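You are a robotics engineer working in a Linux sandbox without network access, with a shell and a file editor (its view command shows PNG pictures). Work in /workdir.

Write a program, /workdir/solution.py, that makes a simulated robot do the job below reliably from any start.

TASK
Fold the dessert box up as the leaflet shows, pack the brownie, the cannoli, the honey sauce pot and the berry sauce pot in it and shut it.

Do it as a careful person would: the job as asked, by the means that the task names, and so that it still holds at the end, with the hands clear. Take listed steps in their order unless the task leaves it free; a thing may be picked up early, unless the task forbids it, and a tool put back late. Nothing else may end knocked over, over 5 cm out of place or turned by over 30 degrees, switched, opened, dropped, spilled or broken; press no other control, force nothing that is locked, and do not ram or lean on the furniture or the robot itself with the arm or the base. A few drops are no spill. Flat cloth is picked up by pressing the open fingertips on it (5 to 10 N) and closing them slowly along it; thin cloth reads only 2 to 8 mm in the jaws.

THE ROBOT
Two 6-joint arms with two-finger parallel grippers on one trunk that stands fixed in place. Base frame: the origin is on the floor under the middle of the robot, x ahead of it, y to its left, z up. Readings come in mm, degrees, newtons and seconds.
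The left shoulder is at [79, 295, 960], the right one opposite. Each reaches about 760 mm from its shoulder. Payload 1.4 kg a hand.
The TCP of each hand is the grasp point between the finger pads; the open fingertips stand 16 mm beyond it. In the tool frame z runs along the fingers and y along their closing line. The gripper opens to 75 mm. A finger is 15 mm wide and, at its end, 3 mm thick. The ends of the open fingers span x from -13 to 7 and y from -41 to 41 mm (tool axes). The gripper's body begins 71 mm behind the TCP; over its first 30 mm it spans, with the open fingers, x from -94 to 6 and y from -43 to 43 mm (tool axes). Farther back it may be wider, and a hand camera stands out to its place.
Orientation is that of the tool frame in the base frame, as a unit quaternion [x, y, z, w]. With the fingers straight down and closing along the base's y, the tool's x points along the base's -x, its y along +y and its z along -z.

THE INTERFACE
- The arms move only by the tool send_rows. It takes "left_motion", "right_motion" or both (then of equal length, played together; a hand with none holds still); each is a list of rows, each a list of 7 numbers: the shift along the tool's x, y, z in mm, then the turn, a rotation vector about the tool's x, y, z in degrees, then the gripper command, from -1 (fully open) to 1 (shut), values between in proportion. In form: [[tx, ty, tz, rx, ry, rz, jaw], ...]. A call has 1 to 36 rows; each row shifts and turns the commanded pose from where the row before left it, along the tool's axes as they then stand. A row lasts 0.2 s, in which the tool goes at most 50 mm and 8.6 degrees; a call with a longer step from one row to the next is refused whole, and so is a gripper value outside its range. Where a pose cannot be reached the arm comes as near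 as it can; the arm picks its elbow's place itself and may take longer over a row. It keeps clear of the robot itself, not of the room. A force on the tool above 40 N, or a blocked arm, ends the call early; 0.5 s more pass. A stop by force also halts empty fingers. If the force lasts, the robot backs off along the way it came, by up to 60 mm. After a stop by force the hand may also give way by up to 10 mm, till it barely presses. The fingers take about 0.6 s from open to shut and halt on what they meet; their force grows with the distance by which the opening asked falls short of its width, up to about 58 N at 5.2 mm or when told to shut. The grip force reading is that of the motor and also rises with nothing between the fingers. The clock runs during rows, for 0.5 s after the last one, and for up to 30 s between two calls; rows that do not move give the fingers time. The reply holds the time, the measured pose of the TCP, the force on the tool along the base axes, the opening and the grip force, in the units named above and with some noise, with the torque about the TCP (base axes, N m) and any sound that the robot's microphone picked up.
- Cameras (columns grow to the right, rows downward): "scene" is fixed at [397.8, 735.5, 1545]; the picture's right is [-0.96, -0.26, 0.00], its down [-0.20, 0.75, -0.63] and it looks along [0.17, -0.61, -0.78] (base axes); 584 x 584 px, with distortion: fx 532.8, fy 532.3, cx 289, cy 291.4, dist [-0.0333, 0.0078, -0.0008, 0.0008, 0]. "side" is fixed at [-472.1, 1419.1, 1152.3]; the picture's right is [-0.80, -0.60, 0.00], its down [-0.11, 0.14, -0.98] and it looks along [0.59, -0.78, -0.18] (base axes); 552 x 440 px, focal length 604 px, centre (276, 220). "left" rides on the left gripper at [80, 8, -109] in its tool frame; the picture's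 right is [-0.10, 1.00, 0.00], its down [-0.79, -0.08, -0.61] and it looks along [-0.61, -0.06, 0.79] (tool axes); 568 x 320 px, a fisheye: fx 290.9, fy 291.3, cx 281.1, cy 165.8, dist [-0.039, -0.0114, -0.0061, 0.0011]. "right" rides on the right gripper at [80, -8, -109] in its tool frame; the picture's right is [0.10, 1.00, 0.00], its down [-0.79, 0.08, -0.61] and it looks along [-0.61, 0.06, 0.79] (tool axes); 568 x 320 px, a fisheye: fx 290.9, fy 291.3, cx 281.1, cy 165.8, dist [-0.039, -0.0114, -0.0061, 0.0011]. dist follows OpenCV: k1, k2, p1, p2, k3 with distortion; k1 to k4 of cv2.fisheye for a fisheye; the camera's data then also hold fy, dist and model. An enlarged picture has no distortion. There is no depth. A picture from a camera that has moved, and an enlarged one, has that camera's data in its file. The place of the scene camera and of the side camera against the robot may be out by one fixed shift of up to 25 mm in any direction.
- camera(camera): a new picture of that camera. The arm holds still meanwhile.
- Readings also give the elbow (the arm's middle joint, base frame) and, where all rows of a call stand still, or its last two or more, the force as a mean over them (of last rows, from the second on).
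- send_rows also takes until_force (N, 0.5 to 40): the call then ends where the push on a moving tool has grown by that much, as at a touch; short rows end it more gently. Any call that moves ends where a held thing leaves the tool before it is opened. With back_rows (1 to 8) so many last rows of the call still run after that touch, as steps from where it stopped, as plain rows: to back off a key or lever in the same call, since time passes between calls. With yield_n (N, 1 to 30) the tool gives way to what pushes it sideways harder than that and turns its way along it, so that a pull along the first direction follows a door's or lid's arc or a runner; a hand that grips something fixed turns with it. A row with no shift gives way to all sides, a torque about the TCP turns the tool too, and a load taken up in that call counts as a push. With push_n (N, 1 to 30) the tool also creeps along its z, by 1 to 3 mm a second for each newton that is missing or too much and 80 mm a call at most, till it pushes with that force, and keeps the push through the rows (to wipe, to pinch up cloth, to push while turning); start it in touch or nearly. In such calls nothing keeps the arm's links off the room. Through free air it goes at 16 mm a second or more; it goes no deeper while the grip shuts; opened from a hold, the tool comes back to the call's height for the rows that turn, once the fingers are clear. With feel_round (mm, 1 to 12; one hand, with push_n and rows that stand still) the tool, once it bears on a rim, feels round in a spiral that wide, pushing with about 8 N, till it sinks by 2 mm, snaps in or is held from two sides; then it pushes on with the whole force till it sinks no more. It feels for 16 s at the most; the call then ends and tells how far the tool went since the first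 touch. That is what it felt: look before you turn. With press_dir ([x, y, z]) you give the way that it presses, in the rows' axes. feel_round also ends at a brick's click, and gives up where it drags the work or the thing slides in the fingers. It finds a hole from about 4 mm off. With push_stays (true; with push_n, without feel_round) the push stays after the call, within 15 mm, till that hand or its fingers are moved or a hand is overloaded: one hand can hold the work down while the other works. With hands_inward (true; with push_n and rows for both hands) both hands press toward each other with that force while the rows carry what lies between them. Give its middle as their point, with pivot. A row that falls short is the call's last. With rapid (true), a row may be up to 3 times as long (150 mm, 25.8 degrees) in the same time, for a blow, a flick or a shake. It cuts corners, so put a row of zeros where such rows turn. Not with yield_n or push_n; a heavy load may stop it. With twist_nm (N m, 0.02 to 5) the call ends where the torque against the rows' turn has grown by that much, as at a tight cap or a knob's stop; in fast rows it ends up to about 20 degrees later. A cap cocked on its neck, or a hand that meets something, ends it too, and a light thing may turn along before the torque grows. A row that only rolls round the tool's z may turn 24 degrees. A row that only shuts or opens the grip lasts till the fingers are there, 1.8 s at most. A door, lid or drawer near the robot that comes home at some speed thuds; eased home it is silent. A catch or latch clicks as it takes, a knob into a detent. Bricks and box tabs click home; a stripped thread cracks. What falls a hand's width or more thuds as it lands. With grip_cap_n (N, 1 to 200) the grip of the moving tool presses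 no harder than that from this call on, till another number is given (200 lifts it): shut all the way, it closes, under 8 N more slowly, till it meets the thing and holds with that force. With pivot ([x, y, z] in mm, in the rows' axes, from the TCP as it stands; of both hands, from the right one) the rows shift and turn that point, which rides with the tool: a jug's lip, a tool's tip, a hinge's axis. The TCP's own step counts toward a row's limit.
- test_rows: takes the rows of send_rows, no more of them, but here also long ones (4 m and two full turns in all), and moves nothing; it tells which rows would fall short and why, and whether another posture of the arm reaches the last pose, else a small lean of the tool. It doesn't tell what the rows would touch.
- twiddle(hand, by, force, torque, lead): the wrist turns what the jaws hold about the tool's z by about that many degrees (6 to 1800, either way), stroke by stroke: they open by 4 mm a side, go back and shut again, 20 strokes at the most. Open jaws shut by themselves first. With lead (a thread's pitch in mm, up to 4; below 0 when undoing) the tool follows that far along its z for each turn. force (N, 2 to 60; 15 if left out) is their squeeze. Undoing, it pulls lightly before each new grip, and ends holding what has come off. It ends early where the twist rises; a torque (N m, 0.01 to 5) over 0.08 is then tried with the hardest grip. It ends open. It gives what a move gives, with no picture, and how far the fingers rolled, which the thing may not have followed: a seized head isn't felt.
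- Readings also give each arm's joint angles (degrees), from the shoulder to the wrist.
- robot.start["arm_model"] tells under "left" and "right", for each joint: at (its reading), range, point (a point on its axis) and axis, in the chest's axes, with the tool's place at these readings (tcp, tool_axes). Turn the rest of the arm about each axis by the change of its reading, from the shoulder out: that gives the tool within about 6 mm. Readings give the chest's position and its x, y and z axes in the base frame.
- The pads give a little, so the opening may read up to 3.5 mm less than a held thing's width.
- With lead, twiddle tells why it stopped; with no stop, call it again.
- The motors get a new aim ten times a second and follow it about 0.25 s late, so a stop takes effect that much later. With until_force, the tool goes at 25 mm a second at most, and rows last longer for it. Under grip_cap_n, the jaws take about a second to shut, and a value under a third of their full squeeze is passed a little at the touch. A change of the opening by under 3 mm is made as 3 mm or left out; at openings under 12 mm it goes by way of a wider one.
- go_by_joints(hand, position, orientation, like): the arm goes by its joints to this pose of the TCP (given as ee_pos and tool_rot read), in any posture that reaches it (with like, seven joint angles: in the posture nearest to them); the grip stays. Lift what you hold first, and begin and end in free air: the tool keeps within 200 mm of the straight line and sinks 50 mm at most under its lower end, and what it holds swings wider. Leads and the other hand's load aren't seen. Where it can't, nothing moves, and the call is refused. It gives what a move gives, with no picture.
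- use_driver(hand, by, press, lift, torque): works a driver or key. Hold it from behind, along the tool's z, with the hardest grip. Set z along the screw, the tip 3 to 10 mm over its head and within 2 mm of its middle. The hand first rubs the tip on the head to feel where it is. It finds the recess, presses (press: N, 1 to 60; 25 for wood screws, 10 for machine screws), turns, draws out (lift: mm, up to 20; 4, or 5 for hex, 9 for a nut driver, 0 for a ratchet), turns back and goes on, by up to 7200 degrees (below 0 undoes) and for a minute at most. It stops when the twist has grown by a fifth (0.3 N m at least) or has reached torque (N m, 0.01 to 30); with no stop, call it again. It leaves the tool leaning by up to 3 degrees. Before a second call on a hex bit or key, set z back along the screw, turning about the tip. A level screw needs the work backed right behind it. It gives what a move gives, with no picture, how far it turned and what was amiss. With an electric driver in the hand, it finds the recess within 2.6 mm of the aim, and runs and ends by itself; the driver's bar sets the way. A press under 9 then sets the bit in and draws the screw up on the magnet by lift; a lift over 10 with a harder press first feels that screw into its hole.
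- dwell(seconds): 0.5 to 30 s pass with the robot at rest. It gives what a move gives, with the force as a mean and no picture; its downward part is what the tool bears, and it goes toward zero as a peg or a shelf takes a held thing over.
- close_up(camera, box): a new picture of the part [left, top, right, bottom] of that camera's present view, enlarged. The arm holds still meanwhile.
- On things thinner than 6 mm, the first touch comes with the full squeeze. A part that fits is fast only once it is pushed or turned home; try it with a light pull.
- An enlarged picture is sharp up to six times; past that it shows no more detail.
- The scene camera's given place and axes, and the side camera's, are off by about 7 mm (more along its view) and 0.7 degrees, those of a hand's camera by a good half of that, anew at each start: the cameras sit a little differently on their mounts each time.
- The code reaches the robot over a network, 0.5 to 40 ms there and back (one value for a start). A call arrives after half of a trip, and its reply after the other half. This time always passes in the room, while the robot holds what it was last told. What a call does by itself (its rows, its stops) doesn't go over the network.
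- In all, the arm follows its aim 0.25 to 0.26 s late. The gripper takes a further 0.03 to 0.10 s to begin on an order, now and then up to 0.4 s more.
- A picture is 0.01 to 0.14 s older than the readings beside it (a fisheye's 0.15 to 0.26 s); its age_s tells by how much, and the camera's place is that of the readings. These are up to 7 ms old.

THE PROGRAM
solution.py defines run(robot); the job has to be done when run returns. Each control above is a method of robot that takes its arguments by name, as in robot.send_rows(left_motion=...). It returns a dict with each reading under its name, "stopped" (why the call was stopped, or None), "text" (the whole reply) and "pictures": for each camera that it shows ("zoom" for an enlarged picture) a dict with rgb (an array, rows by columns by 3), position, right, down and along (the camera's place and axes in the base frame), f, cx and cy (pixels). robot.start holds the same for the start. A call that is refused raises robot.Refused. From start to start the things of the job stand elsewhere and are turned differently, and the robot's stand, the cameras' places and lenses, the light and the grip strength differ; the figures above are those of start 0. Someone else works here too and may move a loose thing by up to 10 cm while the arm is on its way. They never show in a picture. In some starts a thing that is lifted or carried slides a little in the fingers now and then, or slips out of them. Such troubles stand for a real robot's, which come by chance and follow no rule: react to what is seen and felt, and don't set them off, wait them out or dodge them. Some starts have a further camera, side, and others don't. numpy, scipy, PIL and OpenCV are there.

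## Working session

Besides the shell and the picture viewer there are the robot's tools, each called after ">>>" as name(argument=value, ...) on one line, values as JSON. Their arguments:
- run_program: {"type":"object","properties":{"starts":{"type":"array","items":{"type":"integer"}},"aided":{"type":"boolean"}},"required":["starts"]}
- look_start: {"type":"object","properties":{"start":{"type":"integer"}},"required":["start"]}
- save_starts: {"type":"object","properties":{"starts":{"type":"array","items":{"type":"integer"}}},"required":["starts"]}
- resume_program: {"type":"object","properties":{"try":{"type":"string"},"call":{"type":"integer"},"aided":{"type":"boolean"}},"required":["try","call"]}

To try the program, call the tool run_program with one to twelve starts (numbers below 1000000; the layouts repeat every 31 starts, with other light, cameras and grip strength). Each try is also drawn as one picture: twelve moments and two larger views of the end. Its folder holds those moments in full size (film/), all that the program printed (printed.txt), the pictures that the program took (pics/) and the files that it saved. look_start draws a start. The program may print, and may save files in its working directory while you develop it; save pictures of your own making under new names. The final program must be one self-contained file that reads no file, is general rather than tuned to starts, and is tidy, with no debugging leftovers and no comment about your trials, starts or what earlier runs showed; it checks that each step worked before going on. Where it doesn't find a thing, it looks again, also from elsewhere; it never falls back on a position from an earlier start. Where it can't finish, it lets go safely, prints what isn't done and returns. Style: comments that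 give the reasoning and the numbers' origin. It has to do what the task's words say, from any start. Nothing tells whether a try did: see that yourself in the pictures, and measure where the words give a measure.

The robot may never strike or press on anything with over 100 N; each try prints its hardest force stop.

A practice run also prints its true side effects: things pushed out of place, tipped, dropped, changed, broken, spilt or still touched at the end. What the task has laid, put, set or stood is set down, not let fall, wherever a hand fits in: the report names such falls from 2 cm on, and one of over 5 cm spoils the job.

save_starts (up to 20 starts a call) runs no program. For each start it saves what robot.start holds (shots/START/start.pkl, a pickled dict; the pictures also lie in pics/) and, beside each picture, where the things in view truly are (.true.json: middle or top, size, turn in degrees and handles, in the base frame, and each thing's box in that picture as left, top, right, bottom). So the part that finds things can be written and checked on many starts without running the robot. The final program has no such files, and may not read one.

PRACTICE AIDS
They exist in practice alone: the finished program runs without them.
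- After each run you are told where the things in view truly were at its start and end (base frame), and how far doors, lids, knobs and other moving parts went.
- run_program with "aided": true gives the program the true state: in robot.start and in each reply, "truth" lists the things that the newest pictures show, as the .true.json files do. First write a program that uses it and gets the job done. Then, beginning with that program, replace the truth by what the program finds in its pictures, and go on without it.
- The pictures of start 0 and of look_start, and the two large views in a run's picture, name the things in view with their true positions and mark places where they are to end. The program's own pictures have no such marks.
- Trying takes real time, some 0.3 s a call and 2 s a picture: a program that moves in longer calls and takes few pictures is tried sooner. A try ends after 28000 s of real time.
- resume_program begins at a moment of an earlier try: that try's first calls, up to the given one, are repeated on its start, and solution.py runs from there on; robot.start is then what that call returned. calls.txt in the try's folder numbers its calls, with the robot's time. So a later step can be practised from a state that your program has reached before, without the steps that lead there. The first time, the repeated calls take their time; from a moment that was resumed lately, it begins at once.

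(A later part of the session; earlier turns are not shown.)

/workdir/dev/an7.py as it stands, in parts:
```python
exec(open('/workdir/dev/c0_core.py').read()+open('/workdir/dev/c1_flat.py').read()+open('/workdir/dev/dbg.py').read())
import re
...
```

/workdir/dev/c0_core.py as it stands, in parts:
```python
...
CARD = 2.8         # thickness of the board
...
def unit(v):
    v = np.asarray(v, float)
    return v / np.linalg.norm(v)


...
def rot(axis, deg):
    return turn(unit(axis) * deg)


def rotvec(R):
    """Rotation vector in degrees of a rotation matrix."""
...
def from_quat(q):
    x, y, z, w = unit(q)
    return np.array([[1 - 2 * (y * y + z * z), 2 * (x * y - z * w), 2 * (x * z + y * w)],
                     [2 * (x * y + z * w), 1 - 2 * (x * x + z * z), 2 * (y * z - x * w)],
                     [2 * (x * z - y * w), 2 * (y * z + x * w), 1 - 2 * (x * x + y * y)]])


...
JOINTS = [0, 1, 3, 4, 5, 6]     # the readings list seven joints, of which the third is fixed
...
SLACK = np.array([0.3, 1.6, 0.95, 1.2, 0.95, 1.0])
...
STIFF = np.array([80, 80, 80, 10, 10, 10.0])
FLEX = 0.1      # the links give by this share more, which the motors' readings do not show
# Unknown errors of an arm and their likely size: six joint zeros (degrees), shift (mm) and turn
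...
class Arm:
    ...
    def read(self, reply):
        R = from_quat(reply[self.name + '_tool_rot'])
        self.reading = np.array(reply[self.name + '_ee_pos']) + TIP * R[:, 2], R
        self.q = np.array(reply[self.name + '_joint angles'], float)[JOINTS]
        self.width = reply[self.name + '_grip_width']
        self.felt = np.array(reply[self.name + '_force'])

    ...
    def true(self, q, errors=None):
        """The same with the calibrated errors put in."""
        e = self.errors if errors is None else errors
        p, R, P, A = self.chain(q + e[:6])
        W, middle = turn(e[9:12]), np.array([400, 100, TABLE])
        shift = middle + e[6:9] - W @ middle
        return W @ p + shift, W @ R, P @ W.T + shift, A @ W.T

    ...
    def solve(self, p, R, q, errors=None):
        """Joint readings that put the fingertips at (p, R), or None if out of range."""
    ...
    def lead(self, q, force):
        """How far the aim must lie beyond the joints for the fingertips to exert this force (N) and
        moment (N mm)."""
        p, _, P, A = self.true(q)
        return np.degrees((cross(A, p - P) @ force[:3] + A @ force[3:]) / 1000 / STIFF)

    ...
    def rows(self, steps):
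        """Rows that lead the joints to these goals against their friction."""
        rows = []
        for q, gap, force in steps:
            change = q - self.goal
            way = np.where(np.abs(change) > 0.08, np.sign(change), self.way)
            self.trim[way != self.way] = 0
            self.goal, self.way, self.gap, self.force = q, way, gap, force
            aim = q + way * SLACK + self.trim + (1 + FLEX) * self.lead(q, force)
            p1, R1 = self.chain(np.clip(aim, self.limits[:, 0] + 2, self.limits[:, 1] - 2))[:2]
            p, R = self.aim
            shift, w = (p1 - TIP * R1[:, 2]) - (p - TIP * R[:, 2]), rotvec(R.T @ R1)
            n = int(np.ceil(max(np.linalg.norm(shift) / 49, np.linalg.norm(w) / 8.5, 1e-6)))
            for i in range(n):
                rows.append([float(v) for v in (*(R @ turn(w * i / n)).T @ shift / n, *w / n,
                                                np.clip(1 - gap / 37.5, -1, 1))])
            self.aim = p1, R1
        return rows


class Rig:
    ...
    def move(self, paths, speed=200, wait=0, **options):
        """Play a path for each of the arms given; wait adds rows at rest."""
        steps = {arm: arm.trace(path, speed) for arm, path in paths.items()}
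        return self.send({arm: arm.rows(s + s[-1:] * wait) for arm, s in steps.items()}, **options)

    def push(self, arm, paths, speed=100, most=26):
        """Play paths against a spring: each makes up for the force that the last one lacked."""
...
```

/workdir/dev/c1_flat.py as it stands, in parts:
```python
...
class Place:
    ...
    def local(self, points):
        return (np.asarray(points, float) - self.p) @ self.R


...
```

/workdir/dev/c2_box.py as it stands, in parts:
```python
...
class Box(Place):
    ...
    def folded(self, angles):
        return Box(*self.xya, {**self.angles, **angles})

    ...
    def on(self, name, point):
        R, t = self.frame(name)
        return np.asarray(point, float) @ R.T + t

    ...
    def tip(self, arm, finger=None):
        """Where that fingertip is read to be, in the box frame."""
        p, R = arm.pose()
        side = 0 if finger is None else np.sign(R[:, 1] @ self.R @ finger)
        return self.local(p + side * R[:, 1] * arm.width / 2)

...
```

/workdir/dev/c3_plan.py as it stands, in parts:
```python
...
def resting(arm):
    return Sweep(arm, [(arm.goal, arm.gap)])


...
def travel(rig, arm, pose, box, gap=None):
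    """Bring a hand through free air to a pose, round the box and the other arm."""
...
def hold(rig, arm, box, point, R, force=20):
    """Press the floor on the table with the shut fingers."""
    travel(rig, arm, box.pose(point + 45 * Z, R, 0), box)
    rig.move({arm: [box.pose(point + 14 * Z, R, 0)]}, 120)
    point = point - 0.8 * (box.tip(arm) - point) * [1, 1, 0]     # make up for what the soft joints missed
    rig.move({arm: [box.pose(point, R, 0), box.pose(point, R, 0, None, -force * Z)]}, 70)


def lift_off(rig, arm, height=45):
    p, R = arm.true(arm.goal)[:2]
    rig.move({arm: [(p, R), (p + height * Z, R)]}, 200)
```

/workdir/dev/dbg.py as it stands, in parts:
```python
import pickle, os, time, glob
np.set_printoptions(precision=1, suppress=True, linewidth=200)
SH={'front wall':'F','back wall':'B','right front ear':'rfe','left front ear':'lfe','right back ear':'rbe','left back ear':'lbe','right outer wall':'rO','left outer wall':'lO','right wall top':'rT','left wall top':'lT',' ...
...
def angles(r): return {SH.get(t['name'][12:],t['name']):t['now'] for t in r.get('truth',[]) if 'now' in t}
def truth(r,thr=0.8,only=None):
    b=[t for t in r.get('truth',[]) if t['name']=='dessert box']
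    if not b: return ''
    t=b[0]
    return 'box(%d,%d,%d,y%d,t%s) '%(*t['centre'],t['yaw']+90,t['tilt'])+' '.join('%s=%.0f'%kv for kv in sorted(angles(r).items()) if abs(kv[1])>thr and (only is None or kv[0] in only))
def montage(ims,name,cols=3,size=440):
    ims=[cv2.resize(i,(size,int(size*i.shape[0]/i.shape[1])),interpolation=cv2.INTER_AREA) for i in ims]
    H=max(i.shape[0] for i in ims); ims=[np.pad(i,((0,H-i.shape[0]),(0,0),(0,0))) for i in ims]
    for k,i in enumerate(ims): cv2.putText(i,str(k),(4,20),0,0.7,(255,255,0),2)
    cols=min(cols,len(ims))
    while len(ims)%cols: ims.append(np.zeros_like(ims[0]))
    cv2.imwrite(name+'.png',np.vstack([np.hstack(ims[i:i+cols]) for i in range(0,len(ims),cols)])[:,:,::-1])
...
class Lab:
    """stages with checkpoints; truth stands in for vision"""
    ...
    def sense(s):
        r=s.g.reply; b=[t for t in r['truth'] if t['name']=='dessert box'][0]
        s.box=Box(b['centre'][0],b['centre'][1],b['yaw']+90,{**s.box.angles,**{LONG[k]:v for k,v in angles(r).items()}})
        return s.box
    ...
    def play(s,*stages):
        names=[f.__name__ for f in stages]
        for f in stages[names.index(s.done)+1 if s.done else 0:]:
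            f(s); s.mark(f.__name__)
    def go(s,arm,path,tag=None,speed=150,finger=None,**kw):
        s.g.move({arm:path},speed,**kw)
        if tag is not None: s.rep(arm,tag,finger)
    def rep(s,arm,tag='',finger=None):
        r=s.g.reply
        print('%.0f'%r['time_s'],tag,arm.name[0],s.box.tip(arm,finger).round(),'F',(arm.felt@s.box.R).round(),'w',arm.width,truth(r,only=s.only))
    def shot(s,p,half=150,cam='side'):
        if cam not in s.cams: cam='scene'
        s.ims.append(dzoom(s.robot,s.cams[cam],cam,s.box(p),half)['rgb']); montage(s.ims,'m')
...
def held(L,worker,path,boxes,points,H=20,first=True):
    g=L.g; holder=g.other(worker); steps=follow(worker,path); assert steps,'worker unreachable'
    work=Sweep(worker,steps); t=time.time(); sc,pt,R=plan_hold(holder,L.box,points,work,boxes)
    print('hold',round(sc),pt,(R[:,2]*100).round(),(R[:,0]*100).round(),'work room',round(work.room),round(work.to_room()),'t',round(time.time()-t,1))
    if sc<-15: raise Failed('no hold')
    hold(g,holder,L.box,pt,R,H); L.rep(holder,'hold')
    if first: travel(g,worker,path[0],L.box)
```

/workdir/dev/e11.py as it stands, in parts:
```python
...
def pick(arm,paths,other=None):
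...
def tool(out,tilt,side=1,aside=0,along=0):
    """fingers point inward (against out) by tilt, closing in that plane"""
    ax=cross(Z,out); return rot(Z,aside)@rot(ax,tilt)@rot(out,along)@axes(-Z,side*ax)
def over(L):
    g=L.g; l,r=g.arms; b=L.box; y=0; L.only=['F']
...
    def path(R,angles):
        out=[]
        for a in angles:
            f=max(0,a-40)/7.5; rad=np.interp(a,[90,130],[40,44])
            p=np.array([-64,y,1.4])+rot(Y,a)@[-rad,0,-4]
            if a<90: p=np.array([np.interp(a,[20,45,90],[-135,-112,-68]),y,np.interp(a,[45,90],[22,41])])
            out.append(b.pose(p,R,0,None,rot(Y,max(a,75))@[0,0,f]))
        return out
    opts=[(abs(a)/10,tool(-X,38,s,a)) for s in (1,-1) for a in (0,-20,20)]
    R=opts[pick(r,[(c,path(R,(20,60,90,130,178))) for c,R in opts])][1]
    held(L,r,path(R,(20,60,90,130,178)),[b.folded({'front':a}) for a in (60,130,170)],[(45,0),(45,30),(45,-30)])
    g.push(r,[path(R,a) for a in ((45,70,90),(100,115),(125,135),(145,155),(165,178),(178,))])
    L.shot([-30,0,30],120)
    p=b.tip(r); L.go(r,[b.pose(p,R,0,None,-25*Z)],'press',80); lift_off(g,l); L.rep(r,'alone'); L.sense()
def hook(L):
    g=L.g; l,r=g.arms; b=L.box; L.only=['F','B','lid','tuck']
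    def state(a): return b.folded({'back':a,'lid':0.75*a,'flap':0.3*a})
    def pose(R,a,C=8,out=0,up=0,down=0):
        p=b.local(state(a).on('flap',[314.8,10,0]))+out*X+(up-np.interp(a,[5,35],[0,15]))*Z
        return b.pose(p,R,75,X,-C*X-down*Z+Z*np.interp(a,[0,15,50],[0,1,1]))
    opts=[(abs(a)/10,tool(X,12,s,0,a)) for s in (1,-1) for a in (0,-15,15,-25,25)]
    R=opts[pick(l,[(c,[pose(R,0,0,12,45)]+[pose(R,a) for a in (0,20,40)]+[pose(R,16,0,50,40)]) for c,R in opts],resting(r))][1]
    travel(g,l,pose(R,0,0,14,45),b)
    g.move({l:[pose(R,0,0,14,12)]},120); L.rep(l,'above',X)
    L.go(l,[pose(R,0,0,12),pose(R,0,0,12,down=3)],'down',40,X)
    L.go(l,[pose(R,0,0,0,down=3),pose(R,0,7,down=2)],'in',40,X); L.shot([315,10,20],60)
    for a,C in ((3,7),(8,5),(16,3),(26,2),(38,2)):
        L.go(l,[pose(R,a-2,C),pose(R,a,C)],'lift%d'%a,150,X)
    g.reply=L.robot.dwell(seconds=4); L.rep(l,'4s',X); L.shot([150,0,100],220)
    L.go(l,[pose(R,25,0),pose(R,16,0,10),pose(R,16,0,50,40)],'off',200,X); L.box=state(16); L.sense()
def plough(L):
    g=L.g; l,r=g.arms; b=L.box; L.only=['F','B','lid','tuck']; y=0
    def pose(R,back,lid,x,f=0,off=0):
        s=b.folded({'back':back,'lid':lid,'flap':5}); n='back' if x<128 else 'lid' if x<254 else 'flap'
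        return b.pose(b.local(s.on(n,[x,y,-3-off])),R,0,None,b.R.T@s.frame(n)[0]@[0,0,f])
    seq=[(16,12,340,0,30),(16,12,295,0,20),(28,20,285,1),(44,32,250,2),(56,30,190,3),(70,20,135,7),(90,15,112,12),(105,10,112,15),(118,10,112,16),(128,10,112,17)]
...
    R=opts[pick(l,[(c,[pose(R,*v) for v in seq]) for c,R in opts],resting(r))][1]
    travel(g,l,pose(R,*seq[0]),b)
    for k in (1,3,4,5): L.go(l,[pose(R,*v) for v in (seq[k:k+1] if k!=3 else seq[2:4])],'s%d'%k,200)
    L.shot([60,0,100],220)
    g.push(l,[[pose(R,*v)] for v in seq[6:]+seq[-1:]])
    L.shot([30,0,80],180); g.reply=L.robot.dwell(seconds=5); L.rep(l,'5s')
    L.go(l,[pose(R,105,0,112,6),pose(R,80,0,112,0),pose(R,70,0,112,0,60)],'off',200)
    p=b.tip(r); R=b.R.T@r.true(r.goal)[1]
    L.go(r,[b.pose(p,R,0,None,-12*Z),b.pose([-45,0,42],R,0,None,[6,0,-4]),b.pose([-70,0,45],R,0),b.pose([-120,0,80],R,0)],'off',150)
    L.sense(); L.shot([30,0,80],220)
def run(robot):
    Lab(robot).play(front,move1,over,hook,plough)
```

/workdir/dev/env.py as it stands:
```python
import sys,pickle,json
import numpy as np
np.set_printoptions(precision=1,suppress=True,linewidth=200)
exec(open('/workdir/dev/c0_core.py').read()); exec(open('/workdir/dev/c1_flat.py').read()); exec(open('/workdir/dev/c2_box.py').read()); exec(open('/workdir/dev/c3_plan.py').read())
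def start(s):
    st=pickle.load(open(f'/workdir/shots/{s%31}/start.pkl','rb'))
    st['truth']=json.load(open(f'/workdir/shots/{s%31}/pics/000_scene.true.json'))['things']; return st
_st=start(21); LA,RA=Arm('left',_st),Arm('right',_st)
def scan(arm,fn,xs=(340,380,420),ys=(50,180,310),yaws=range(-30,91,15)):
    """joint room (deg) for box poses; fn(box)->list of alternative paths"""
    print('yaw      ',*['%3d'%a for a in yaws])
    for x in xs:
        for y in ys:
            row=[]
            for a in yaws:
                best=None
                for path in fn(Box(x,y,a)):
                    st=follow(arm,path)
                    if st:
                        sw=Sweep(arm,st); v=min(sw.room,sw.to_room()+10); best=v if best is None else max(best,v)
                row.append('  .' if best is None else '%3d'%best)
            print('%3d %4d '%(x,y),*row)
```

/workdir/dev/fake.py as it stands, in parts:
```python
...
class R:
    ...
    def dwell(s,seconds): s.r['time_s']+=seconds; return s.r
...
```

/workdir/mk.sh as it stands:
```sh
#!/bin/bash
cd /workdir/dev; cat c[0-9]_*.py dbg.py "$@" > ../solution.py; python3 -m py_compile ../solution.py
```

>>> resume_program(try="022_start21", call=23, aided=true)

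```text
start 21: the program crashed; ended at 67 s after 13 calls; force stops 0; side effects: dessert box is still touched; dessert box front is still touched; picture: runs/025_start21/film.png
truly, at the start (base frame, mm): dessert box middle [386.0, 152.0, 741.0], turned -87.0 degrees; brownie middle [471.0, -182.0, 762.0], turned -103.0 degrees; dessert box inside top [390.0, 152.0, 743.0], turned -87.0 degrees; cannoli middle [546.0, -178.0, 763.0], turned -91.0 degrees; honey sauce pot middle [399.0, -141.0, 762.0], turned -95.0 degrees; berry sauce pot middle [329.0, -190.0, 762.0], turned -95.0 degrees; dessert box front wall middle [290.0, 147.0, 741.0], turned to 0.0 degrees (shut 90.0, open 0.0); dessert box right front ear middle [297.0, 19.0, 741.0], turned to -0.0 degrees (shut 90.0, open 0.0); dessert box right outer wall middle [392.0, 16.0, 741.0], turned to 0.0 degrees (shut 90.0, open 0.0); dessert box left front ear middle [284.0, 276.0, 741.0], turned to -0.0 degrees (shut 90.0, open 0.0); dessert box left outer wall middle [379.0, 288.0, 741.0], turned to 0.0 degrees (shut 90.0, open 0.0); dessert box right wall top middle [394.0, -20.0, 741.0], turned to 0.0 degrees (shut 90.0, open 0.0); dessert box back wall middle [482.0, 157.0, 741.0], turned to -0.0 degrees (shut 90.0, open 0.0); dessert box left wall top middle [378.0, 324.0, 741.0], turned to 0.0 degrees (shut 90.0, open 0.0); dessert box right inner wall middle [396.0, -55.0, 741.0], turned to 0.0 degrees (shut 90.0, open 0.0); dessert box right back ear middle [487.0, 28.0, 741.0], turned to 0.0 degrees (shut 90.0, open 0.0)
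truly, at the end (base frame, mm): dessert box middle [392.0, 153.0, 741.0], turned -16.0 degrees; brownie middle [471.0, -182.0, 762.0], turned -103.0 degrees; dessert box inside top [393.0, 157.0, 743.0], turned -16.0 degrees; cannoli middle [546.0, -179.0, 763.0], turned -91.0 degrees; honey sauce pot middle [399.0, -141.0, 762.0], turned -95.0 degrees; berry sauce pot middle [329.0, -191.0, 762.0], turned -95.0 degrees; dessert box front wall middle [383.0, 120.0, 754.0], turned to 157.4 degrees (shut 90.0, open 0.0); dessert box back wall middle [418.0, 246.0, 741.0], turned to -0.0 degrees (shut 90.0, open 0.0); dessert box right front ear middle [485.0, 79.0, 778.0], turned to -69.7 degrees (shut 90.0, open 0.0); dessert box left front ear middle [274.0, 139.0, 778.0], turned to -69.7 degrees (shut 90.0, open 0.0); dessert box left back ear middle [294.0, 279.0, 742.0], turned to 0.0 degrees (shut 90.0, open 0.0); dessert box left outer wall middle [261.0, 190.0, 742.0], turned to 0.0 degrees (shut 90.0, open 0.0); dessert box right outer wall middle [523.0, 116.0, 742.0], turned to 0.0 degrees (shut 90.0, open 0.0); dessert box right back ear middle [542.0, 209.0, 742.0], turned to 1.3 degrees (shut 90.0, open 0.0); dessert box lid middle [444.0, 337.0, 742.0], turned to 0.0 degrees (shut 90.0, open 0.0); dessert box left wall top middle [226.0, 199.0, 742.0], turned to -0.0 degrees (shut 90.0, open 0.0)
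truly, parts that move: dessert box front wall turns from 90 (shut) to 0 (open) degrees: 0 at the start, 0 to 157.5 on the way, 157.4 at the end; dessert box right front ear turns from 90 (shut) to 0 (open) degrees: -0 at the start, -70 to -0 on the way, -69.7 at the end; dessert box right outer wall turns from 90 (shut) to 0 (open) degrees: 0 at the start, 0 to 0.8 on the way, 0 at the end; dessert box left front ear turns from 90 (shut) to 0 (open) degrees: -0 at the start, -70 to -0 on the way, -69.7 at the end; dessert box left outer wall turns from 90 (shut) to 0 (open) degrees: 0 at the start, 0 to 0 on the way, 0 at the end; dessert box right wall top turns from 90 (shut) to 0 (open) degrees: 0 at the start, 0 to 0 on the way, 0 at the end; dessert box back wall turns from 90 (shut) to 0 (open) degrees: -0 at the start, -0 to 2.1 on the way, -0 at the end; dessert box left wall top turns from 90 (shut) to 0 (open) degrees: 0 at the start, 0 to 0 on the way, -0 at the end
pick (20.0, 3)
hold 24 [45.   0.   2.8] [ -0. -26. -97.] [-70.  69. -18.] work room 54 39 t 0.3
55 hold l [44. -1.  1.] F [ 1.  5. 25.] w 0.0 box(392,153,741,y74,t0) F=43
60   push [-55.  -3.  49.] e [13. -3.  8.] f [7. 0. 0.] box(392,153,741,y74,t0) F=102
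61   push [-37.  -4.  47.] e [13. -4.  5.] f [ 7.  0. -4.] box(392,153,741,y74,t0) F=118
62   push [-34.  -1.  28.] e [ 2. -1. -7.] f [ 4.  0. -7.] box(392,153,741,y74,t0) F=134
63   push [-31.  -0.  23.] e [-5. -0. -1.] f [ -0.   0. -10.] box(392,153,741,y74,t0) F=139
64   push [-27.   3.  15.] e [-7.  3.  8.] f [ -5.   0. -15.] box(392,153,741,y74,t0) F=147
65   push [-26.   4.  11.] e [-5.  4.  4.] f [ -1.   0. -18.] box(392,153,741,y74,t0) F=154
  !! 66.5 stopped in row 2 (right hand): the arm was blocked (hand on something outside); the commanded pose is now the measured one
stop
```

```bash
cd /workdir; cat > dev/lg.py <<'E'
import pickle,sys
exec(open('/workdir/dev/dbg.py').read().split('def montage')[0].replace('np.set_printoptions(precision=1, suppress=True, linewidth=200)',''))
L=pickle.load(open('/workdir/runs/%s/log.pkl'%sys.argv[1],'rb'))
a,b=(float(sys.argv[2]),float(sys.argv[3])) if len(sys.argv)>2 else (0,1e9)
for e in L:
    if a<=e['r']['time_s']<=b: print(e['r']['time_s'],truth(e['r']))
E
python3 dev/lg.py 025_start21 58 70
```

```text
58.2 box(392,153,741,y74,t0) F=43 rbe=1
60.0 box(392,153,741,y74,t0) F=102 rbe=1
61.0 box(392,153,741,y74,t0) F=118 rbe=1
62.0 box(392,153,741,y74,t0) F=134 rbe=1
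62.9 box(392,153,741,y74,t0) F=139 lfe=-7 rbe=1 rfe=-7
64.0 box(392,153,741,y74,t0) F=147 lfe=-27 rbe=1 rfe=-27
65.0 box(392,153,741,y74,t0) F=154 lfe=-50 rbe=1 rfe=-50
66.5 box(392,153,741,y74,t0) F=158 lfe=-70 rbe=1 rfe=-70
```

View /workdir/runs/025_start21/m.png

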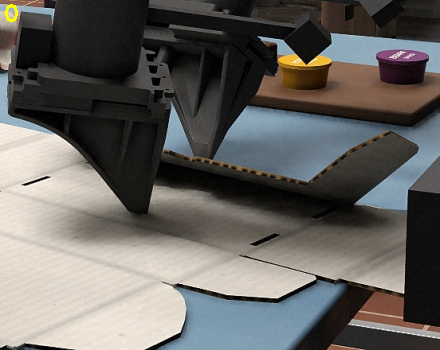

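```bash
cd /workdir
cat > /tmp/a.py <<'E'
exec(open('/workdir/dev/env.py').read())
import glob
rows=[]
for f in sorted(glob.glob('/workdir/runs/0[12]*/log.pkl')):
    try: L=pickle.load(open(f,'rb'))
    except Exception as e: continue
    for e in L:
        if not isinstance(e,dict) or 'aim' not in e: continue
        r=e['r']
        for h,A in (('left',LA),('right',RA)):
            if h+'_ee_pos' not in r: continue
            R=from_quat(r[h+'_tool_rot']); p=np.array(r[h+'_ee_pos']); ap,aR=e['aim'][h]; d=np.linalg.norm(ap-16*aR[:,2]-p); an=np.linalg.norm(rotvec(aR@R.T))
            q=np.array(r[h+'_joint angles'])[JOINTS]; qa=A.solve(ap,aR,q)
            bl='blocked' in r['text'] and (h+' hand)') in r['text']
            if bl or (d>55 and 'reach' not in r['text'] and not r['stopped']): rows.append((bl,round(d),round(an),f[14:25],r['time_s'],h[0],None if qa is None else (qa-q).round(),np.round(r[h+'_force'])))
seen=set()
for x in sorted(rows,key=lambda x:-x[1]):
    k=(x[0],x[1],x[3])
    if k in seen: continue
    seen.add(k)
    if x[0] or len(seen)<16: print(*x)
E
python3 /tmp/a.py
```

```text
False 271 50 018_start21 61.4 r [  8.  42. -14.  -9. -13. -37.] [-1. -1.  2.]
False 270 50 018_start21 62.9 r [  8.  42. -14.  -9. -13. -37.] [-1. -1.  2.]
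False 269 50 018_start21 77.9 r [  8.  42. -14.  -9. -13. -37.] [-0. -2.  1.]
False 265 52 019_start25 74.5 r [  9.  41.  -9. -11. -12. -36.] [-2. -3.  0.]
False 264 52 019_start25 64.8 r [  9.  41.  -9. -11. -12. -36.] [-4. -4.  0.]
False 222 47 018_start21 59.2 r [  8.  34. -22. -19.  -8. -39.] [-4. -5.  0.]
False 214 47 019_start25 60.1 r [  9.  33. -17. -21.  -7. -38.] [-4. -4. -0.]
True 190 33 025_start21 66.5 r [ 0.  9.  5. 18. 11. -4.] [-1. -2.  4.]
True 176 30 023_start21 68.5 r [-0.  8.  6. 15. 11. -5.] [ 0. -2.  2.]
False 160 13 018_start21 77.9 l [-17.  25.   4. -40.   6. -16.] [ 3. -2.  0.]
False 151 8 018_start21 63.8 l [-16.  16. -24.   1.   2. -16.] [ 1. -0.  2.]
False 151 25 025_start21 64.0 r [ 0.  9.  3. 11. 10. -2.] [-1. -4. 24.]
False 148 8 018_start21 62.9 l [-15.  16. -23.  -3.   0. -16.] [-0. -1.  2.]
False 136 22 017_start21 68.5 r [-0.  7.  4. 11.  5. -2.] [-1. -1. 20.]
False 135 22 017_start21 58.7 r [-0.  7.  4. 11.  5. -2.] [-1. -0. 21.]
```

```bash
cd /workdir
python3 - <<'E'
s=open('dev/c0_core.py').read()
s=s.replace("""            aim = q + way * SLACK + self.trim + (1 + FLEX) * self.lead(q, force)
""","""            lead = (1 + FLEX) * self.lead(q, force)
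            aim = q + way * SLACK + self.trim + lead * min(1, MOST_LEAD / (np.linalg.norm(lead) + 1e-6))
""").replace("FLEX = 0.1 ","MOST_LEAD = 15  # degrees; from about 20 on the robot takes the arm for blocked\nFLEX = 0.1 ")
open('dev/c0_core.py','w').write(s)
s=open('dev/c3_plan.py').read()
s=s.replace("""    rig.move({arm: [box.pose(point, R, 0), box.pose(point, R, 0, None, -force * Z)]}, 70)""","""    press = force * unit(0.4 * R[:, 2] - 0.6 * Z)     # partly along the fingers, as the wrist is weak across them
    rig.move({arm: [box.pose(point, R, 0), box.pose(point, R, 0, None, press)]}, 70)""")
open('dev/c3_plan.py','w').write(s)
s=open('dev/e11.py').read()
a=s.index('def over(L):'); b=s.index('def hook(L):'); c=s.index('def run(robot)')
head=s[:a]; mid=s[b:c]
mid=mid.replace("""    def state(a): return b.folded({'back':a,'lid':0.75*a,'flap':0.3*a})
""","""    p,R=l.true(l.goal)[:2]; g.move({l:[(p-3*R[:,2],R,40),(p-6*R[:,2],R,40),(p-9*R[:,2],R,40),(p-70*R[:,2],R,40)]},150); b=L.sense()
    pt=np.array([-22,0,CARD]); opts=[(abs(a)/10,tool(-X,33,s,0,a)) for s in (1,-1) for a in (0,-15,15)]
    R=opts[pick(r,[(c,[b.pose(pt,R,0)]) for c,R in opts])][1]; hold(g,r,b,pt,R,21); L.rep(r,'hold')
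    def state(a): return b.folded({'back':a,'lid':0.75*a,'flap':0.3*a})
""")
i=mid.index("    p=b.tip(r); R=b.R.T")
mid=mid[:i]+"""    p,R=r.true(r.goal)[:2]; g.move({r:[(p,R),(p-90*R[:,2],R)]},200); L.box=b.folded({'back':75,'lid':0}); L.sense(); L.shot([30,0,80],220)
"""
over='''def over(L):
    g=L.g; l,r=g.arms; b=L.box; y=-15; L.only=['F','B','lid','lfe']
    def path(R,angles):
        out=[]
        for a in angles:
            f=max(0,a-45)/7.5
            p=np.array([-64,y,1.4])+rot(Y,a)@[-43,0,-4]
            if a<90: p=np.array([np.interp(a,[20,45,90],[-135,-112,-68]),y,np.interp(a,[45,90],[22,38])])
            out.append(b.pose(p,R,0,None,rot(Y,max(a,75))@[0,0,f]))
        return out
    opts=[(abs(a)/10,tool(-X,38,s,0,a)) for s in (1,-1) for a in (0,-20,20)]
    R=opts[pick(r,[(c,path(R,(20,60,90,135))) for c,R in opts])][1]
    held(L,r,path(R,(20,60,90,135)),[b.folded({'front':a}) for a in (60,130)],[(25,20),(25,40),(15,55)])
    g.push(r,[path(R,a) for a in ((45,70,90),(100,115),(125,134),(134,))])
    g.reply=L.robot.dwell(seconds=7); L.rep(r,'7s')
    p=path(R,(115,90,70)); g.move({r:[p[0],p[1][:3],p[2][:3],(p[2][0]-70*p[2][1][:,2],p[2][1])]},200); lift_off(g,l,90); L.box=b.folded({'front':80}); L.sense()
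def run(robot):
    Lab(robot).play(front,move1,hook,plough,over)
'''
open('dev/e12.py','w').write(head+mid+over)
E
./mk.sh e12.py; python3 dev/fake.py 21 v | grep -v ' box(' | cut -c1-110
```

```text
pick (20.0, 3)
pick (18.5, 1)
pick (15.8, 5)
pick (20.0, 3)
hold 19 [25.  20.   2.8] [ 22. -41. -88.] [-42.  78. -47.] work room 57 54 t 0.4
  FAKE arms near right 12 call 36
  FAKE arms near right 12 call 37
fake ok 21 76 s 39 calls
```

>>> resume_program(try="022_start21", call=23, aided=true)

```text
start 21: the program ran to its end; ended at 123 s after 46 calls; force stops 0; side effects: none; picture: runs/026_start21/film.png
truly, at the start (base frame, mm): dessert box middle [386.0, 152.0, 741.0], turned -87.0 degrees; brownie middle [471.0, -182.0, 762.0], turned -103.0 degrees; dessert box inside top [390.0, 152.0, 743.0], turned -87.0 degrees; cannoli middle [546.0, -178.0, 763.0], turned -91.0 degrees; honey sauce pot middle [399.0, -141.0, 762.0], turned -95.0 degrees; berry sauce pot middle [329.0, -190.0, 762.0], turned -95.0 degrees; dessert box front wall middle [290.0, 147.0, 741.0], turned to 0.0 degrees (shut 90.0, open 0.0); dessert box right front ear middle [297.0, 19.0, 741.0], turned to -0.0 degrees (shut 90.0, open 0.0); dessert box right outer wall middle [392.0, 16.0, 741.0], turned to 0.0 degrees (shut 90.0, open 0.0); dessert box left front ear middle [284.0, 276.0, 741.0], turned to -0.0 degrees (shut 90.0, open 0.0); dessert box left outer wall middle [379.0, 288.0, 741.0], turned to 0.0 degrees (shut 90.0, open 0.0); dessert box right wall top middle [394.0, -20.0, 741.0], turned to 0.0 degrees (shut 90.0, open 0.0); dessert box back wall middle [482.0, 157.0, 741.0], turned to -0.0 degrees (shut 90.0, open 0.0); dessert box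 left wall top middle [378.0, 324.0, 741.0], turned to 0.0 degrees (shut 90.0, open 0.0); dessert box right inner wall middle [396.0, -55.0, 741.0], turned to 0.0 degrees (shut 90.0, open 0.0); dessert box right back ear middle [487.0, 28.0, 741.0], turned to 0.0 degrees (shut 90.0, open 0.0)
truly, at the end (base frame, mm): dessert box middle [394.0, 157.0, 742.0], turned -16.0 degrees; brownie middle [471.0, -182.0, 762.0], turned -103.0 degrees; dessert box inside top [395.0, 160.0, 743.0], turned -16.0 degrees; cannoli middle [546.0, -179.0, 763.0], turned -91.0 degrees; honey sauce pot middle [399.0, -141.0, 762.0], turned -95.0 degrees; berry sauce pot middle [329.0, -191.0, 762.0], turned -95.0 degrees; dessert box front wall middle [375.0, 87.0, 773.0], turned to 75.4 degrees (shut 90.0, open 0.0); dessert box back wall middle [420.0, 250.0, 742.0], turned to 0.2 degrees (shut 90.0, open 0.0); dessert box right front ear middle [499.0, 53.0, 772.0], turned to -0.0 degrees (shut 90.0, open 0.0); dessert box left outer wall middle [263.0, 193.0, 742.0], turned to 0.1 degrees (shut 90.0, open 0.0); dessert box left front ear middle [251.0, 122.0, 772.0], turned to 0.0 degrees (shut 90.0, open 0.0); dessert box left back ear middle [296.0, 283.0, 742.0], turned to -0.0 degrees (shut 90.0, open 0.0); dessert box right outer wall middle [525.0, 120.0, 742.0], turned to 0.1 degrees (shut 90.0, open 0.0); dessert box right back ear middle [544.0, 214.0, 742.0], turned to 1.2 degrees (shut 90.0, open 0.0); dessert box left wall top middle [229.0, 203.0, 742.0], turned to -0.0 degrees (shut 90.0, open 0.0); dessert box lid middle [446.0, 341.0, 742.0], turned to -0.4 degrees (shut 90.0, open 0.0)
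truly, parts that move: dessert box front wall turns from 90 (shut) to 0 (open) degrees: 0 at the start, 0 to 128.9 on the way, 75.4 at the end; dessert box right front ear turns from 90 (shut) to 0 (open) degrees: -0 at the start, -0 to -0 on the way, -0 at the end; dessert box right outer wall turns from 90 (shut) to 0 (open) degrees: 0 at the start, 0 to 0.8 on the way, 0.1 at the end; dessert box left front ear turns from 90 (shut) to 0 (open) degrees: -0 at the start, -0 to -0 on the way, 0 at the end; dessert box left outer wall turns from 90 (shut) to 0 (open) degrees: 0 at the start, 0 to 0.1 on the way, 0.1 at the end; dessert box right wall top turns from 90 (shut) to 0 (open) degrees: 0 at the start, 0 to 0 on the way, 0 at the end; dessert box back wall turns from 90 (shut) to 0 (open) degrees: -0 at the start, -0.1 to 6.6 on the way, 0.2 at the end; dessert box left wall top turns from 90 (shut) to 0 (open) degrees: 0 at the start, 0 to 0 on the way, -0 at the end
,155,741,y74,t0) F=43
64 down l [327.  12.   1.] F [ 2. -0.  9.] w 74.9 box(393,155,741,y74,t0) F=43
65 in l [318.   9.   4.] F [ 9. -2.  3.] w 75.0 box(393,155,741,y74,t0) F=43
66 lift3 l [316.   9.  21.] F [ 7.  0. -2.] w 75.0 box(393,155,741,y74,t0) B=2 F=43 lid=3
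67 lift8 l [310.   9.  58.] F [ 4. -0. -2.] w 75.0 box(393,155,741,y74,t0) B=7 F=43 lid=7 tuck=2
68 lift16 l [275.  10. 105.] F [-0. -0. -3.] w 75.0 box(393,155,741,y74,t0) F=43 tuck=1
70 lift26 l [237.   9. 161.] F [ 1. -0. -1.] w 75.0 box(393,155,741,y74,t0) F=43
71 lift38 l [166.   9. 203.] F [ 3. -6.  2.] w 75.0 box(393,155,741,y74,t0) F=43
76 4s l [166.   9. 203.] F [ 3. -6.  2.] w 75.0 box(393,155,741,y74,t0) F=43
78 off l [343.   4. 150.] F [-5.  6. -1.] w 75.0 box(393,155,741,y74,t0) F=43 tuck=1
## hook: call 41 t 77.6 box(393,155,741,y74,t0) F=43 rbe=1 tuck=1
pick (15.8, 5)
81 s1 l [277.   5.  81.] F [ 7. -3. -1.] w 0.0 box(393,155,741,y74,t0) F=43 tuck=1
82 s3 l [129.   6. 166.] F [ 5. -2.  0.] w 0.0 box(393,155,741,y74,t0) F=43
83 s4 l [ 86.  16. 110.] F [ 2. -1.  2.] w 0.0 box(393,155,741,y74,t0) F=43
84 s5 l [55. 28. 62.] F [2. 0. 3.] w 0.0 box(393,155,741,y74,t0) F=43
85   push [18. 40. 48.] e [-51.  40.  -1.] f [-12.  -0.   0.] box(393,155,741,y74,t0) F=43
86   push [21. 25. 45.] e [-35.  25.  -4.] f [-10.  -4.  -6.] box(393,155,741,y74,t0) F=43
87   push [37. 18. 27.] e [ -9.  18. -19.] f [-5. -5. -9.] box(393,155,741,y74,t0) F=43
88   push [40. 12. 24.] e [  3.  12. -18.] f [-2. -4. -8.] box(393,155,741,y74,t0) F=43
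89   push [41.  6. 27.] e [  3.   6. -15.] f [-2. -4. -4.] box(393,155,741,y74,t0) F=43
94 5s l [41.  6. 27.] F [1. 0. 1.] w 0.0 box(393,156,741,y74,t0) F=43
96 off l [143.   0.  21.] F [-4.  3.  2.] w 0.0 box(393,156,741,y74,t0) F=43 tuck=1
## plough: call 58 t 99.6 box(393,156,741,y74,t0) F=43 rbe=1 tuck=1
pick (20.0, 3)
hold 24 [25.  20.   2.8] [ -2. -26. -97.] [-66.  73. -18.] work room 56 54 t 0.2
106 hold l [25. 19.  1.] F [-1.  7. 23.] w 0.0 box(394,156,741,y74,t0) F=43
109   push [-64. -15.  43.] e [ 4. -0. -2.] f [ 6. -0.  0.] box(394,157,741,y74,t0) F=94
110   push [-44. -13.  41.] e [ 6.  2. -1.] f [ 7.  0. -3.] box(394,157,741,y74,t0) F=114
111   push [-31. -14.  35.] e [ 6.  1. -0.] f [ 5. -0. -6.] box(394,157,741,y74,t0) F=129
112   push [-31. -14.  35.] e [ 6.  1. -0.] f [ 4. -0. -5.] box(394,157,741,y74,t0) F=129
119 7s r [-31. -14.  35.] F [-7.  3.  4.] w 0.0 box(394,157,741,y74,t0) F=129
## over: call 69 t 123.1 box(394,157,742,y74,t0) F=75 rbe=1
```

```bash
cd /workdir; python3 - <<'E'
s=open('dev/e12.py').read()
a=s.index("    def pose(R,a,C=8"); b=s.index("def plough")
new='''    def pose(o,a,C=8,out=0,up=0,down=0):
        R=tool(X,np.interp(a,[2,12],[12,40]),o[0],0,o[1])
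        p=b.local(state(a).on('flap',[314.8,10,0]))+out*X+(up-np.interp(a,[5,35],[0,25]))*Z
        return b.pose(p,R,75,X,-C*X-down*Z+Z*np.interp(a,[0,15,50],[0,1,1]))
    opts=[(abs(a)/10,(s,a)) for s in (1,-1) for a in (0,-15,15,-25,25,-35,35)]
    R=opts[pick(l,[(c,[pose(R,0,0,12,45)]+[pose(R,a) for a in (0,12,20,36)]+[pose(R,16,0,50,20)]) for c,R in opts],resting(r))][1]; print(R)
    travel(g,l,pose(R,0,0,14,45),b)
    g.move({l:[pose(R,0,0,14,12)]},120); L.rep(l,'above',X)
    L.go(l,[pose(R,0,0,12),pose(R,0,0,12,down=3)],'down',40,X)
    L.go(l,[pose(R,0,0,0,down=3),pose(R,0,8,down=2)],'in',40,X)
    for a,C in ((3,8),(7,7),(12,6),(22,4),(34,3)):
        L.go(l,[pose(R,a-2,C),pose(R,a,C)],'lift%d'%a,150,X)
        if a in (7,22): L.shot(b.tip(l,X),90)
    g.reply=L.robot.dwell(seconds=4); L.rep(l,'4s',X)
    L.go(l,[pose(R,25,0),pose(R,16,0,10),pose(R,16,0,50,20)],'off',200,X); L.box=state(16); L.sense()
    if L.box.angles['back']<5 and 'FAKE' not in globals(): raise SystemExit
'''
s=s[:a]+new+s[b:]
s=s.replace("(125,134),(134,)","(125,138),(138,)")
s=s.replace("""def hook(L):
    g=L.g; l,r=g.arms; b=L.box; L.only=['F','B','lid','tuck']
""","""def rhold(L):
    g=L.g; l,r=g.arms; b=L.box; L.only=['F']
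""").replace("""L.rep(r,'hold')
""","""L.rep(r,'hold')
def hook(L):
    g=L.g; l,r=g.arms; b=L.sense(); L.only=['B','lid','tuck']
""").replace("play(front,move1,hook","play(front,move1,rhold,hook")
open('dev/e12.py','w').write(s)
E
./mk.sh e12.py; python3 dev/fake.py 21 v | grep -v ' box(' | cut -c1-110
```

```text
pick (20.0, 3)
pick (16.5, 5)
(1, -35)
pick (15.8, 5)
pick (20.0, 3)
hold 19 [25.  20.   2.8] [ 22. -41. -88.] [-42.  78. -47.] work room 57 54 t 0.4
  FAKE arms near right 11 call 36
  FAKE arms near right 11 call 37
fake ok 21 75 s 39 calls
```

```bash
cd /workdir; sed -i 's/R=tool(X,np.interp(a,\[2,12\],\[12,40\]),o\[0\],0,o\[1\])/R=tool(X,np.interp(a,[2,12],[12,40]),o[0],0,o[1]*np.interp(a,[2,12],[0.3,1]))/' dev/e12.py; ./mk.sh e12.py; python3 dev/fake.py 21 v | grep -v ' box(' | cut -c1-110 | head -4
```

```text
pick (20.0, 3)
pick (16.5, 5)
(1, -35)
pick (15.8, 5)
```

>>> resume_program(try="022_start21", call=23, aided=true)

```text
start 21: the program ran to its end; ended at 78 s after 18 calls; force stops 0; side effects: dessert box is still touched; picture: runs/027_start21/film.png
truly, at the start (base frame, mm): dessert box middle [386.0, 152.0, 741.0], turned -87.0 degrees; brownie middle [471.0, -182.0, 762.0], turned -103.0 degrees; dessert box inside top [390.0, 152.0, 743.0], turned -87.0 degrees; cannoli middle [546.0, -178.0, 763.0], turned -91.0 degrees; honey sauce pot middle [399.0, -141.0, 762.0], turned -95.0 degrees; berry sauce pot middle [329.0, -190.0, 762.0], turned -95.0 degrees; dessert box front wall middle [290.0, 147.0, 741.0], turned to 0.0 degrees (shut 90.0, open 0.0); dessert box right front ear middle [297.0, 19.0, 741.0], turned to -0.0 degrees (shut 90.0, open 0.0); dessert box right outer wall middle [392.0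, 16.0, 741.0], turned to 0.0 degrees (shut 90.0, open 0.0); dessert box left front ear middle [284.0, 276.0, 741.0], turned to -0.0 degrees (shut 90.0, open 0.0); dessert box left outer wall middle [379.0, 288.0, 741.0], turned to 0.0 degrees (shut 90.0, open 0.0); dessert box right wall top middle [394.0, -20.0, 741.0], turned to 0.0 degrees (shut 90.0, open 0.0); dessert box back wall middle [482.0, 157.0, 741.0], turned to -0.0 degrees (shut 90.0, open 0.0); dessert box left wall top middle [378.0, 324.0, 741.0], turned to 0.0 degrees (shut 90.0, open 0.0); dessert box right inner wall middle [396.0, -55.0, 741.0], turned to 0.0 degrees (shut 90.0, open 0.0); dessert box right back ear middle [487.0, 28.0, 741.0], turned to 0.0 degrees (shut 90.0, open 0.0)
truly, at the end (base frame, mm): dessert box middle [392.0, 154.0, 741.0], turned -16.0 degrees; brownie middle [471.0, -182.0, 762.0], turned -103.0 degrees; dessert box inside top [393.0, 157.0, 743.0], turned -16.0 degrees; cannoli middle [546.0, -179.0, 763.0], turned -91.0 degrees; honey sauce pot middle [399.0, -141.0, 762.0], turned -95.0 degrees; berry sauce pot middle [329.0, -191.0, 762.0], turned -95.0 degrees; dessert box front wall middle [368.0, 69.0, 764.0], turned to 43.1 degrees (shut 90.0, open 0.0); dessert box tuck flap middle [464.0, 411.0, 809.0], turned to 1.0 degrees (shut 90.0, open 0.0); dessert box back wall middle [418.0, 247.0, 741.0], turned to -0.0 degrees (shut 90.0, open 0.0); dessert box right front ear middle [492.0, 35.0, 763.0], turned to -0.0 degrees (shut 90.0, open 0.0); dessert box right outer wall middle [523.0, 117.0, 742.0], turned to 0.2 degrees (shut 90.0, open 0.0); dessert box left front ear middle [244.0, 105.0, 763.0], turned to 0.0 degrees (shut 90.0, open 0.0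); dessert box left outer wall middle [261.0, 191.0, 742.0], turned to 0.2 degrees (shut 90.0, open 0.0); dessert box right wall top middle [557.0, 107.0, 742.0], turned to 0.0 degrees (shut 90.0, open 0.0); dessert box left wall top middle [226.0, 200.0, 742.0], turned to -0.0 degrees (shut 90.0, open 0.0); dessert box right back ear middle [541.0, 210.0, 742.0], turned to 1.3 degrees (shut 90.0, open 0.0)
truly, parts that move: dessert box front wall turns from 90 (shut) to 0 (open) degrees: 0 at the start, 0 to 83 on the way, 43.1 at the end; dessert box right front ear turns from 90 (shut) to 0 (open) degrees: -0 at the start, -0 to -0 on the way, -0 at the end; dessert box right outer wall turns from 90 (shut) to 0 (open) degrees: 0 at the start, 0 to 0.8 on the way, 0.2 at the end; dessert box left front ear turns from 90 (shut) to 0 (open) degrees: -0 at the start, -0 to -0 on the way, 0 at the end; dessert box left outer wall turns from 90 (shut) to 0 (open) degrees: 0 at the start, 0 to 0.2 on the way, 0.2 at the end; dessert box right wall top turns from 90 (shut) to 0 (open) degrees: 0 at the start, 0 to 0 on the way, 0 at the end; dessert box back wall turns from 90 (shut) to 0 (open) degrees: -0 at the start, -0.1 to 12.2 on the way, -0 at the end; dessert box left wall top turns from 90 (shut) to 0 (open) degrees: 0 at the start, 0 to 0 on the way, -0 at the end
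pick (20.0, 3)
60 hold r [-19.  -0.  -0.] F [-12.   2.  25.] w 0.0 box(392,153,741,y74,t0) F=43
## rhold: call 28 t 59.6 box(392,153,741,y74,t0) F=43 rbe=1
pick (np.float64(15.953501059308167), 5)
(1, -35)
63 above l [325.  14.   7.] F [ 1. -1.  2.] w 75.0 box(392,153,741,y74,t0) 
64 down l [327.  12.   1.] F [ 3. -0.  9.] w 75.0 box(392,153,741,y74,t0) 
66 in l [316.   8.   3.] F [10. -2.  1.] w 75.0 box(392,153,741,y74,t0) 
67 lift3 l [316.   9.  21.] F [ 7.  0. -3.] w 75.0 box(392,153,741,y74,t0) B=2 lid=3
68 lift7 l [313.  10.  48.] F [ 7. -1. -2.] w 75.0 box(392,153,741,y74,t0) B=5 lid=7 tuck=2
69 lift12 l [305.  11.  79.] F [11. -3.  0.] w 75.0 box(392,153,741,y74,t0) B=8 lid=11 tuck=4
71 lift22 l [267.  10. 139.] F [10. -3.  1.] w 75.0 box(392,153,741,y74,t0) B=12 lid=28 tuck=6
72 lift34 l [194.   9. 184.] F [ 7. -4.  2.] w 75.0 box(392,153,741,y74,t0) B=9 lid=60 tuck=6
76 4s l [194.   9. 184.] F [ 7. -4.  2.] w 75.0 box(392,154,741,y74,t0) B=9 lid=60 tuck=6
78 off l [342.   3. 124.] F [-8.  3. -0.] w 75.0 box(392,154,741,y74,t0) tuck=1
```

View /workdir/runs/027_start21/m.png

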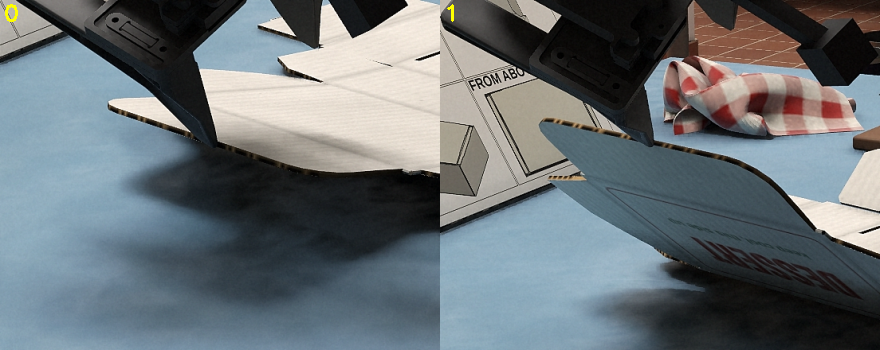

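```bash
cd /workdir; python3 dev/lg.py 027_start21 66 80; python3 -c "
import pickle
L=pickle.load(open('runs/027_start21/log.pkl','rb'))
for e in L[-2:]:
  print([(t['name'][12:],t['now']) for t in e['r']['truth'] if 'now' in t])
"; ls runs/027_start21/film
```

```text
66.6 box(392,153,741,y74,t0) B=2 F=43 lid=3 rw=1
68.0 box(392,153,741,y74,t0) B=5 F=43 lid=7 rw=1 tuck=2
69.4 box(392,153,741,y74,t0) B=8 F=43 lid=11 tuck=4
70.6 box(392,153,741,y74,t0) B=12 F=43 lid=28 tuck=6
72.0 box(392,153,741,y74,t0) B=9 F=43 lid=60 tuck=6
78.3 box(392,154,741,y74,t0) F=43 rbe=1 tuck=1
[('front wall', 43.2), ('tuck flap', 5.5), ('back wall', 8.7), ('right front ear', -0.0), ('right outer wall', 0.2), ('left front ear', 0.0), ('left outer wall', 0.2), ('lid', 59.9), ('right wall top', 0.0), ('left wall top', -0.0)]
[('front wall', 43.1), ('tuck flap', 1.0), ('back wall', -0.0), ('right front ear', -0.0), ('right outer wall', 0.2), ('left front ear', 0.0), ('left outer wall', 0.2), ('right wall top', 0.0), ('left wall top', -0.0), ('right back ear', 1.3)]
00_41s.png
01_47s.png
02_47s.png
03_57s.png
04_57s.png
05_62s.png
06_62s.png
07_68s.png
08_68s.png
09_76s.png
10_76s.png
11_78s.png
```

```bash
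cd /workdir
python3 - <<'E'
s=open('dev/e12.py').read()
s=s.replace("'lid':0.75*a,'flap':0.3*a","'lid':1.6*a,'flap':0.4*a").replace("+out*X+(up-np.interp(a,[5,35],[0,25]))*Z","+out*X+up*Z").replace("np.interp(a,[2,12],[12,40])","np.interp(a,[2,9],[12,40])").replace("np.interp(a,[2,12],[0.3,1])","np.interp(a,[2,9],[0.3,1])")
s=s.replace("for a in (0,12,20,36)]+[pose(R,16,0,50,20)])","for a in (0,9,20)]+[pose(R,8,0,50,0)])")
s=s.replace("((3,8),(7,7),(12,6),(22,4),(34,3))","((2,8),(5,7),(9,6),(14,4),(20,2))").replace("        if a in (7,22): L.shot(b.tip(l,X),90)\n","")
s=s.replace("dwell(seconds=4); L.rep(l,'4s',X)","dwell(seconds=3); L.rep(l,'3s',X)")
s=s.replace("""[pose(R,25,0),pose(R,16,0,10),pose(R,16,0,50,20)],'off',200,X); L.box=state(16); L.sense()
    if L.box.angles['back']<5 and 'FAKE' not in globals(): raise SystemExit
""","""[pose(R,14,0),pose(R,8,0,15),pose(R,8,0,50,0)],'off',200,X); L.box=state(8); L.sense()
""")
a=s.index("def plough"); b=s.index("def over")
s=s[:a]+'''def plough(L):
    g=L.g; l,r=g.arms; b=L.box; L.only=['B','lid','tuck']; y=0
    def at(R,x,z,f=(0,0,0)): return b.pose([x,y,z],R,0,None,f)
    def edge(R,a,out=0):
        p=b.local(b.folded({'back':a,'lid':2*a,'flap':0.3*a}).on('flap',[314.8,y,0]))
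        return b.pose(p+(out-14)*X-36*Z,R,0)
    def arc(R,a,f,C=0):
        p=np.array([64,y,1.4])+rot(-Y,a)@[62,0,-4]
        return b.pose(p,R,0,None,rot(-Y,a)@[-C,0,f])
    def parts(R): return [[edge(R,7,40)],[edge(R,7,10),edge(R,14)],[edge(R,22),edge(R,29)],[at(R,122,100),at(R,124,32,[-3,0,0])],[arc(R,35,4,4),arc(R,55,7,2)],[arc(R,70,8),arc(R,85,9)],[arc(R,100,10),arc(R,115,10)],[arc(R,132,11)],[arc(R,132,11)]]
    opts=[(abs(a)/10,tool(X,40,s,0,a)) for s in (1,-1) for a in (0,-15,15,-30,30,-42,42)]
    R=opts[pick(l,[(c,[p[-1] for p in parts(R)]) for c,R in opts],resting(r))][1]; P=parts(R)
    travel(g,l,P[0][0],b)
    for k in (1,2,3,4):
        L.go(l,P[k],'s%d'%k,200)
        if k in (1,3): L.shot([150,0,90],150)
    g.push(l,P[5:])
    L.shot([30,0,80],180); g.reply=L.robot.dwell(seconds=5); L.rep(l,'5s')
    L.go(l,[arc(R,105,5),arc(R,80,0),at(R,150,50)],'off',200)
    p,R=r.true(r.goal)[:2]; g.move({r:[(p,R),(p-90*R[:,2],R)]},200); L.box=b.folded({'back':75,'lid':0}); L.sense(); L.shot([30,0,80],220)
    if L.box.angles['back']<45 and 'FAKE' not in globals(): raise SystemExit
'''+s[b:]
open('dev/e12.py','w').write(s)
E
./mk.sh e12.py; python3 dev/fake.py 21 v | grep -v ' box(' | cut -c1-110
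```

```text
pick (20.0, 3)
pick (16.5, 5)
(1, -35)
pick (17.0, 3)
pick (20.0, 3)
hold 19 [25.  20.   2.8] [ 22. -41. -88.] [-42.  78. -47.] work room 57 54 t 0.4
  FAKE arms near right 11 call 35
  FAKE arms near right 11 call 36
fake ok 21 74 s 38 calls
```

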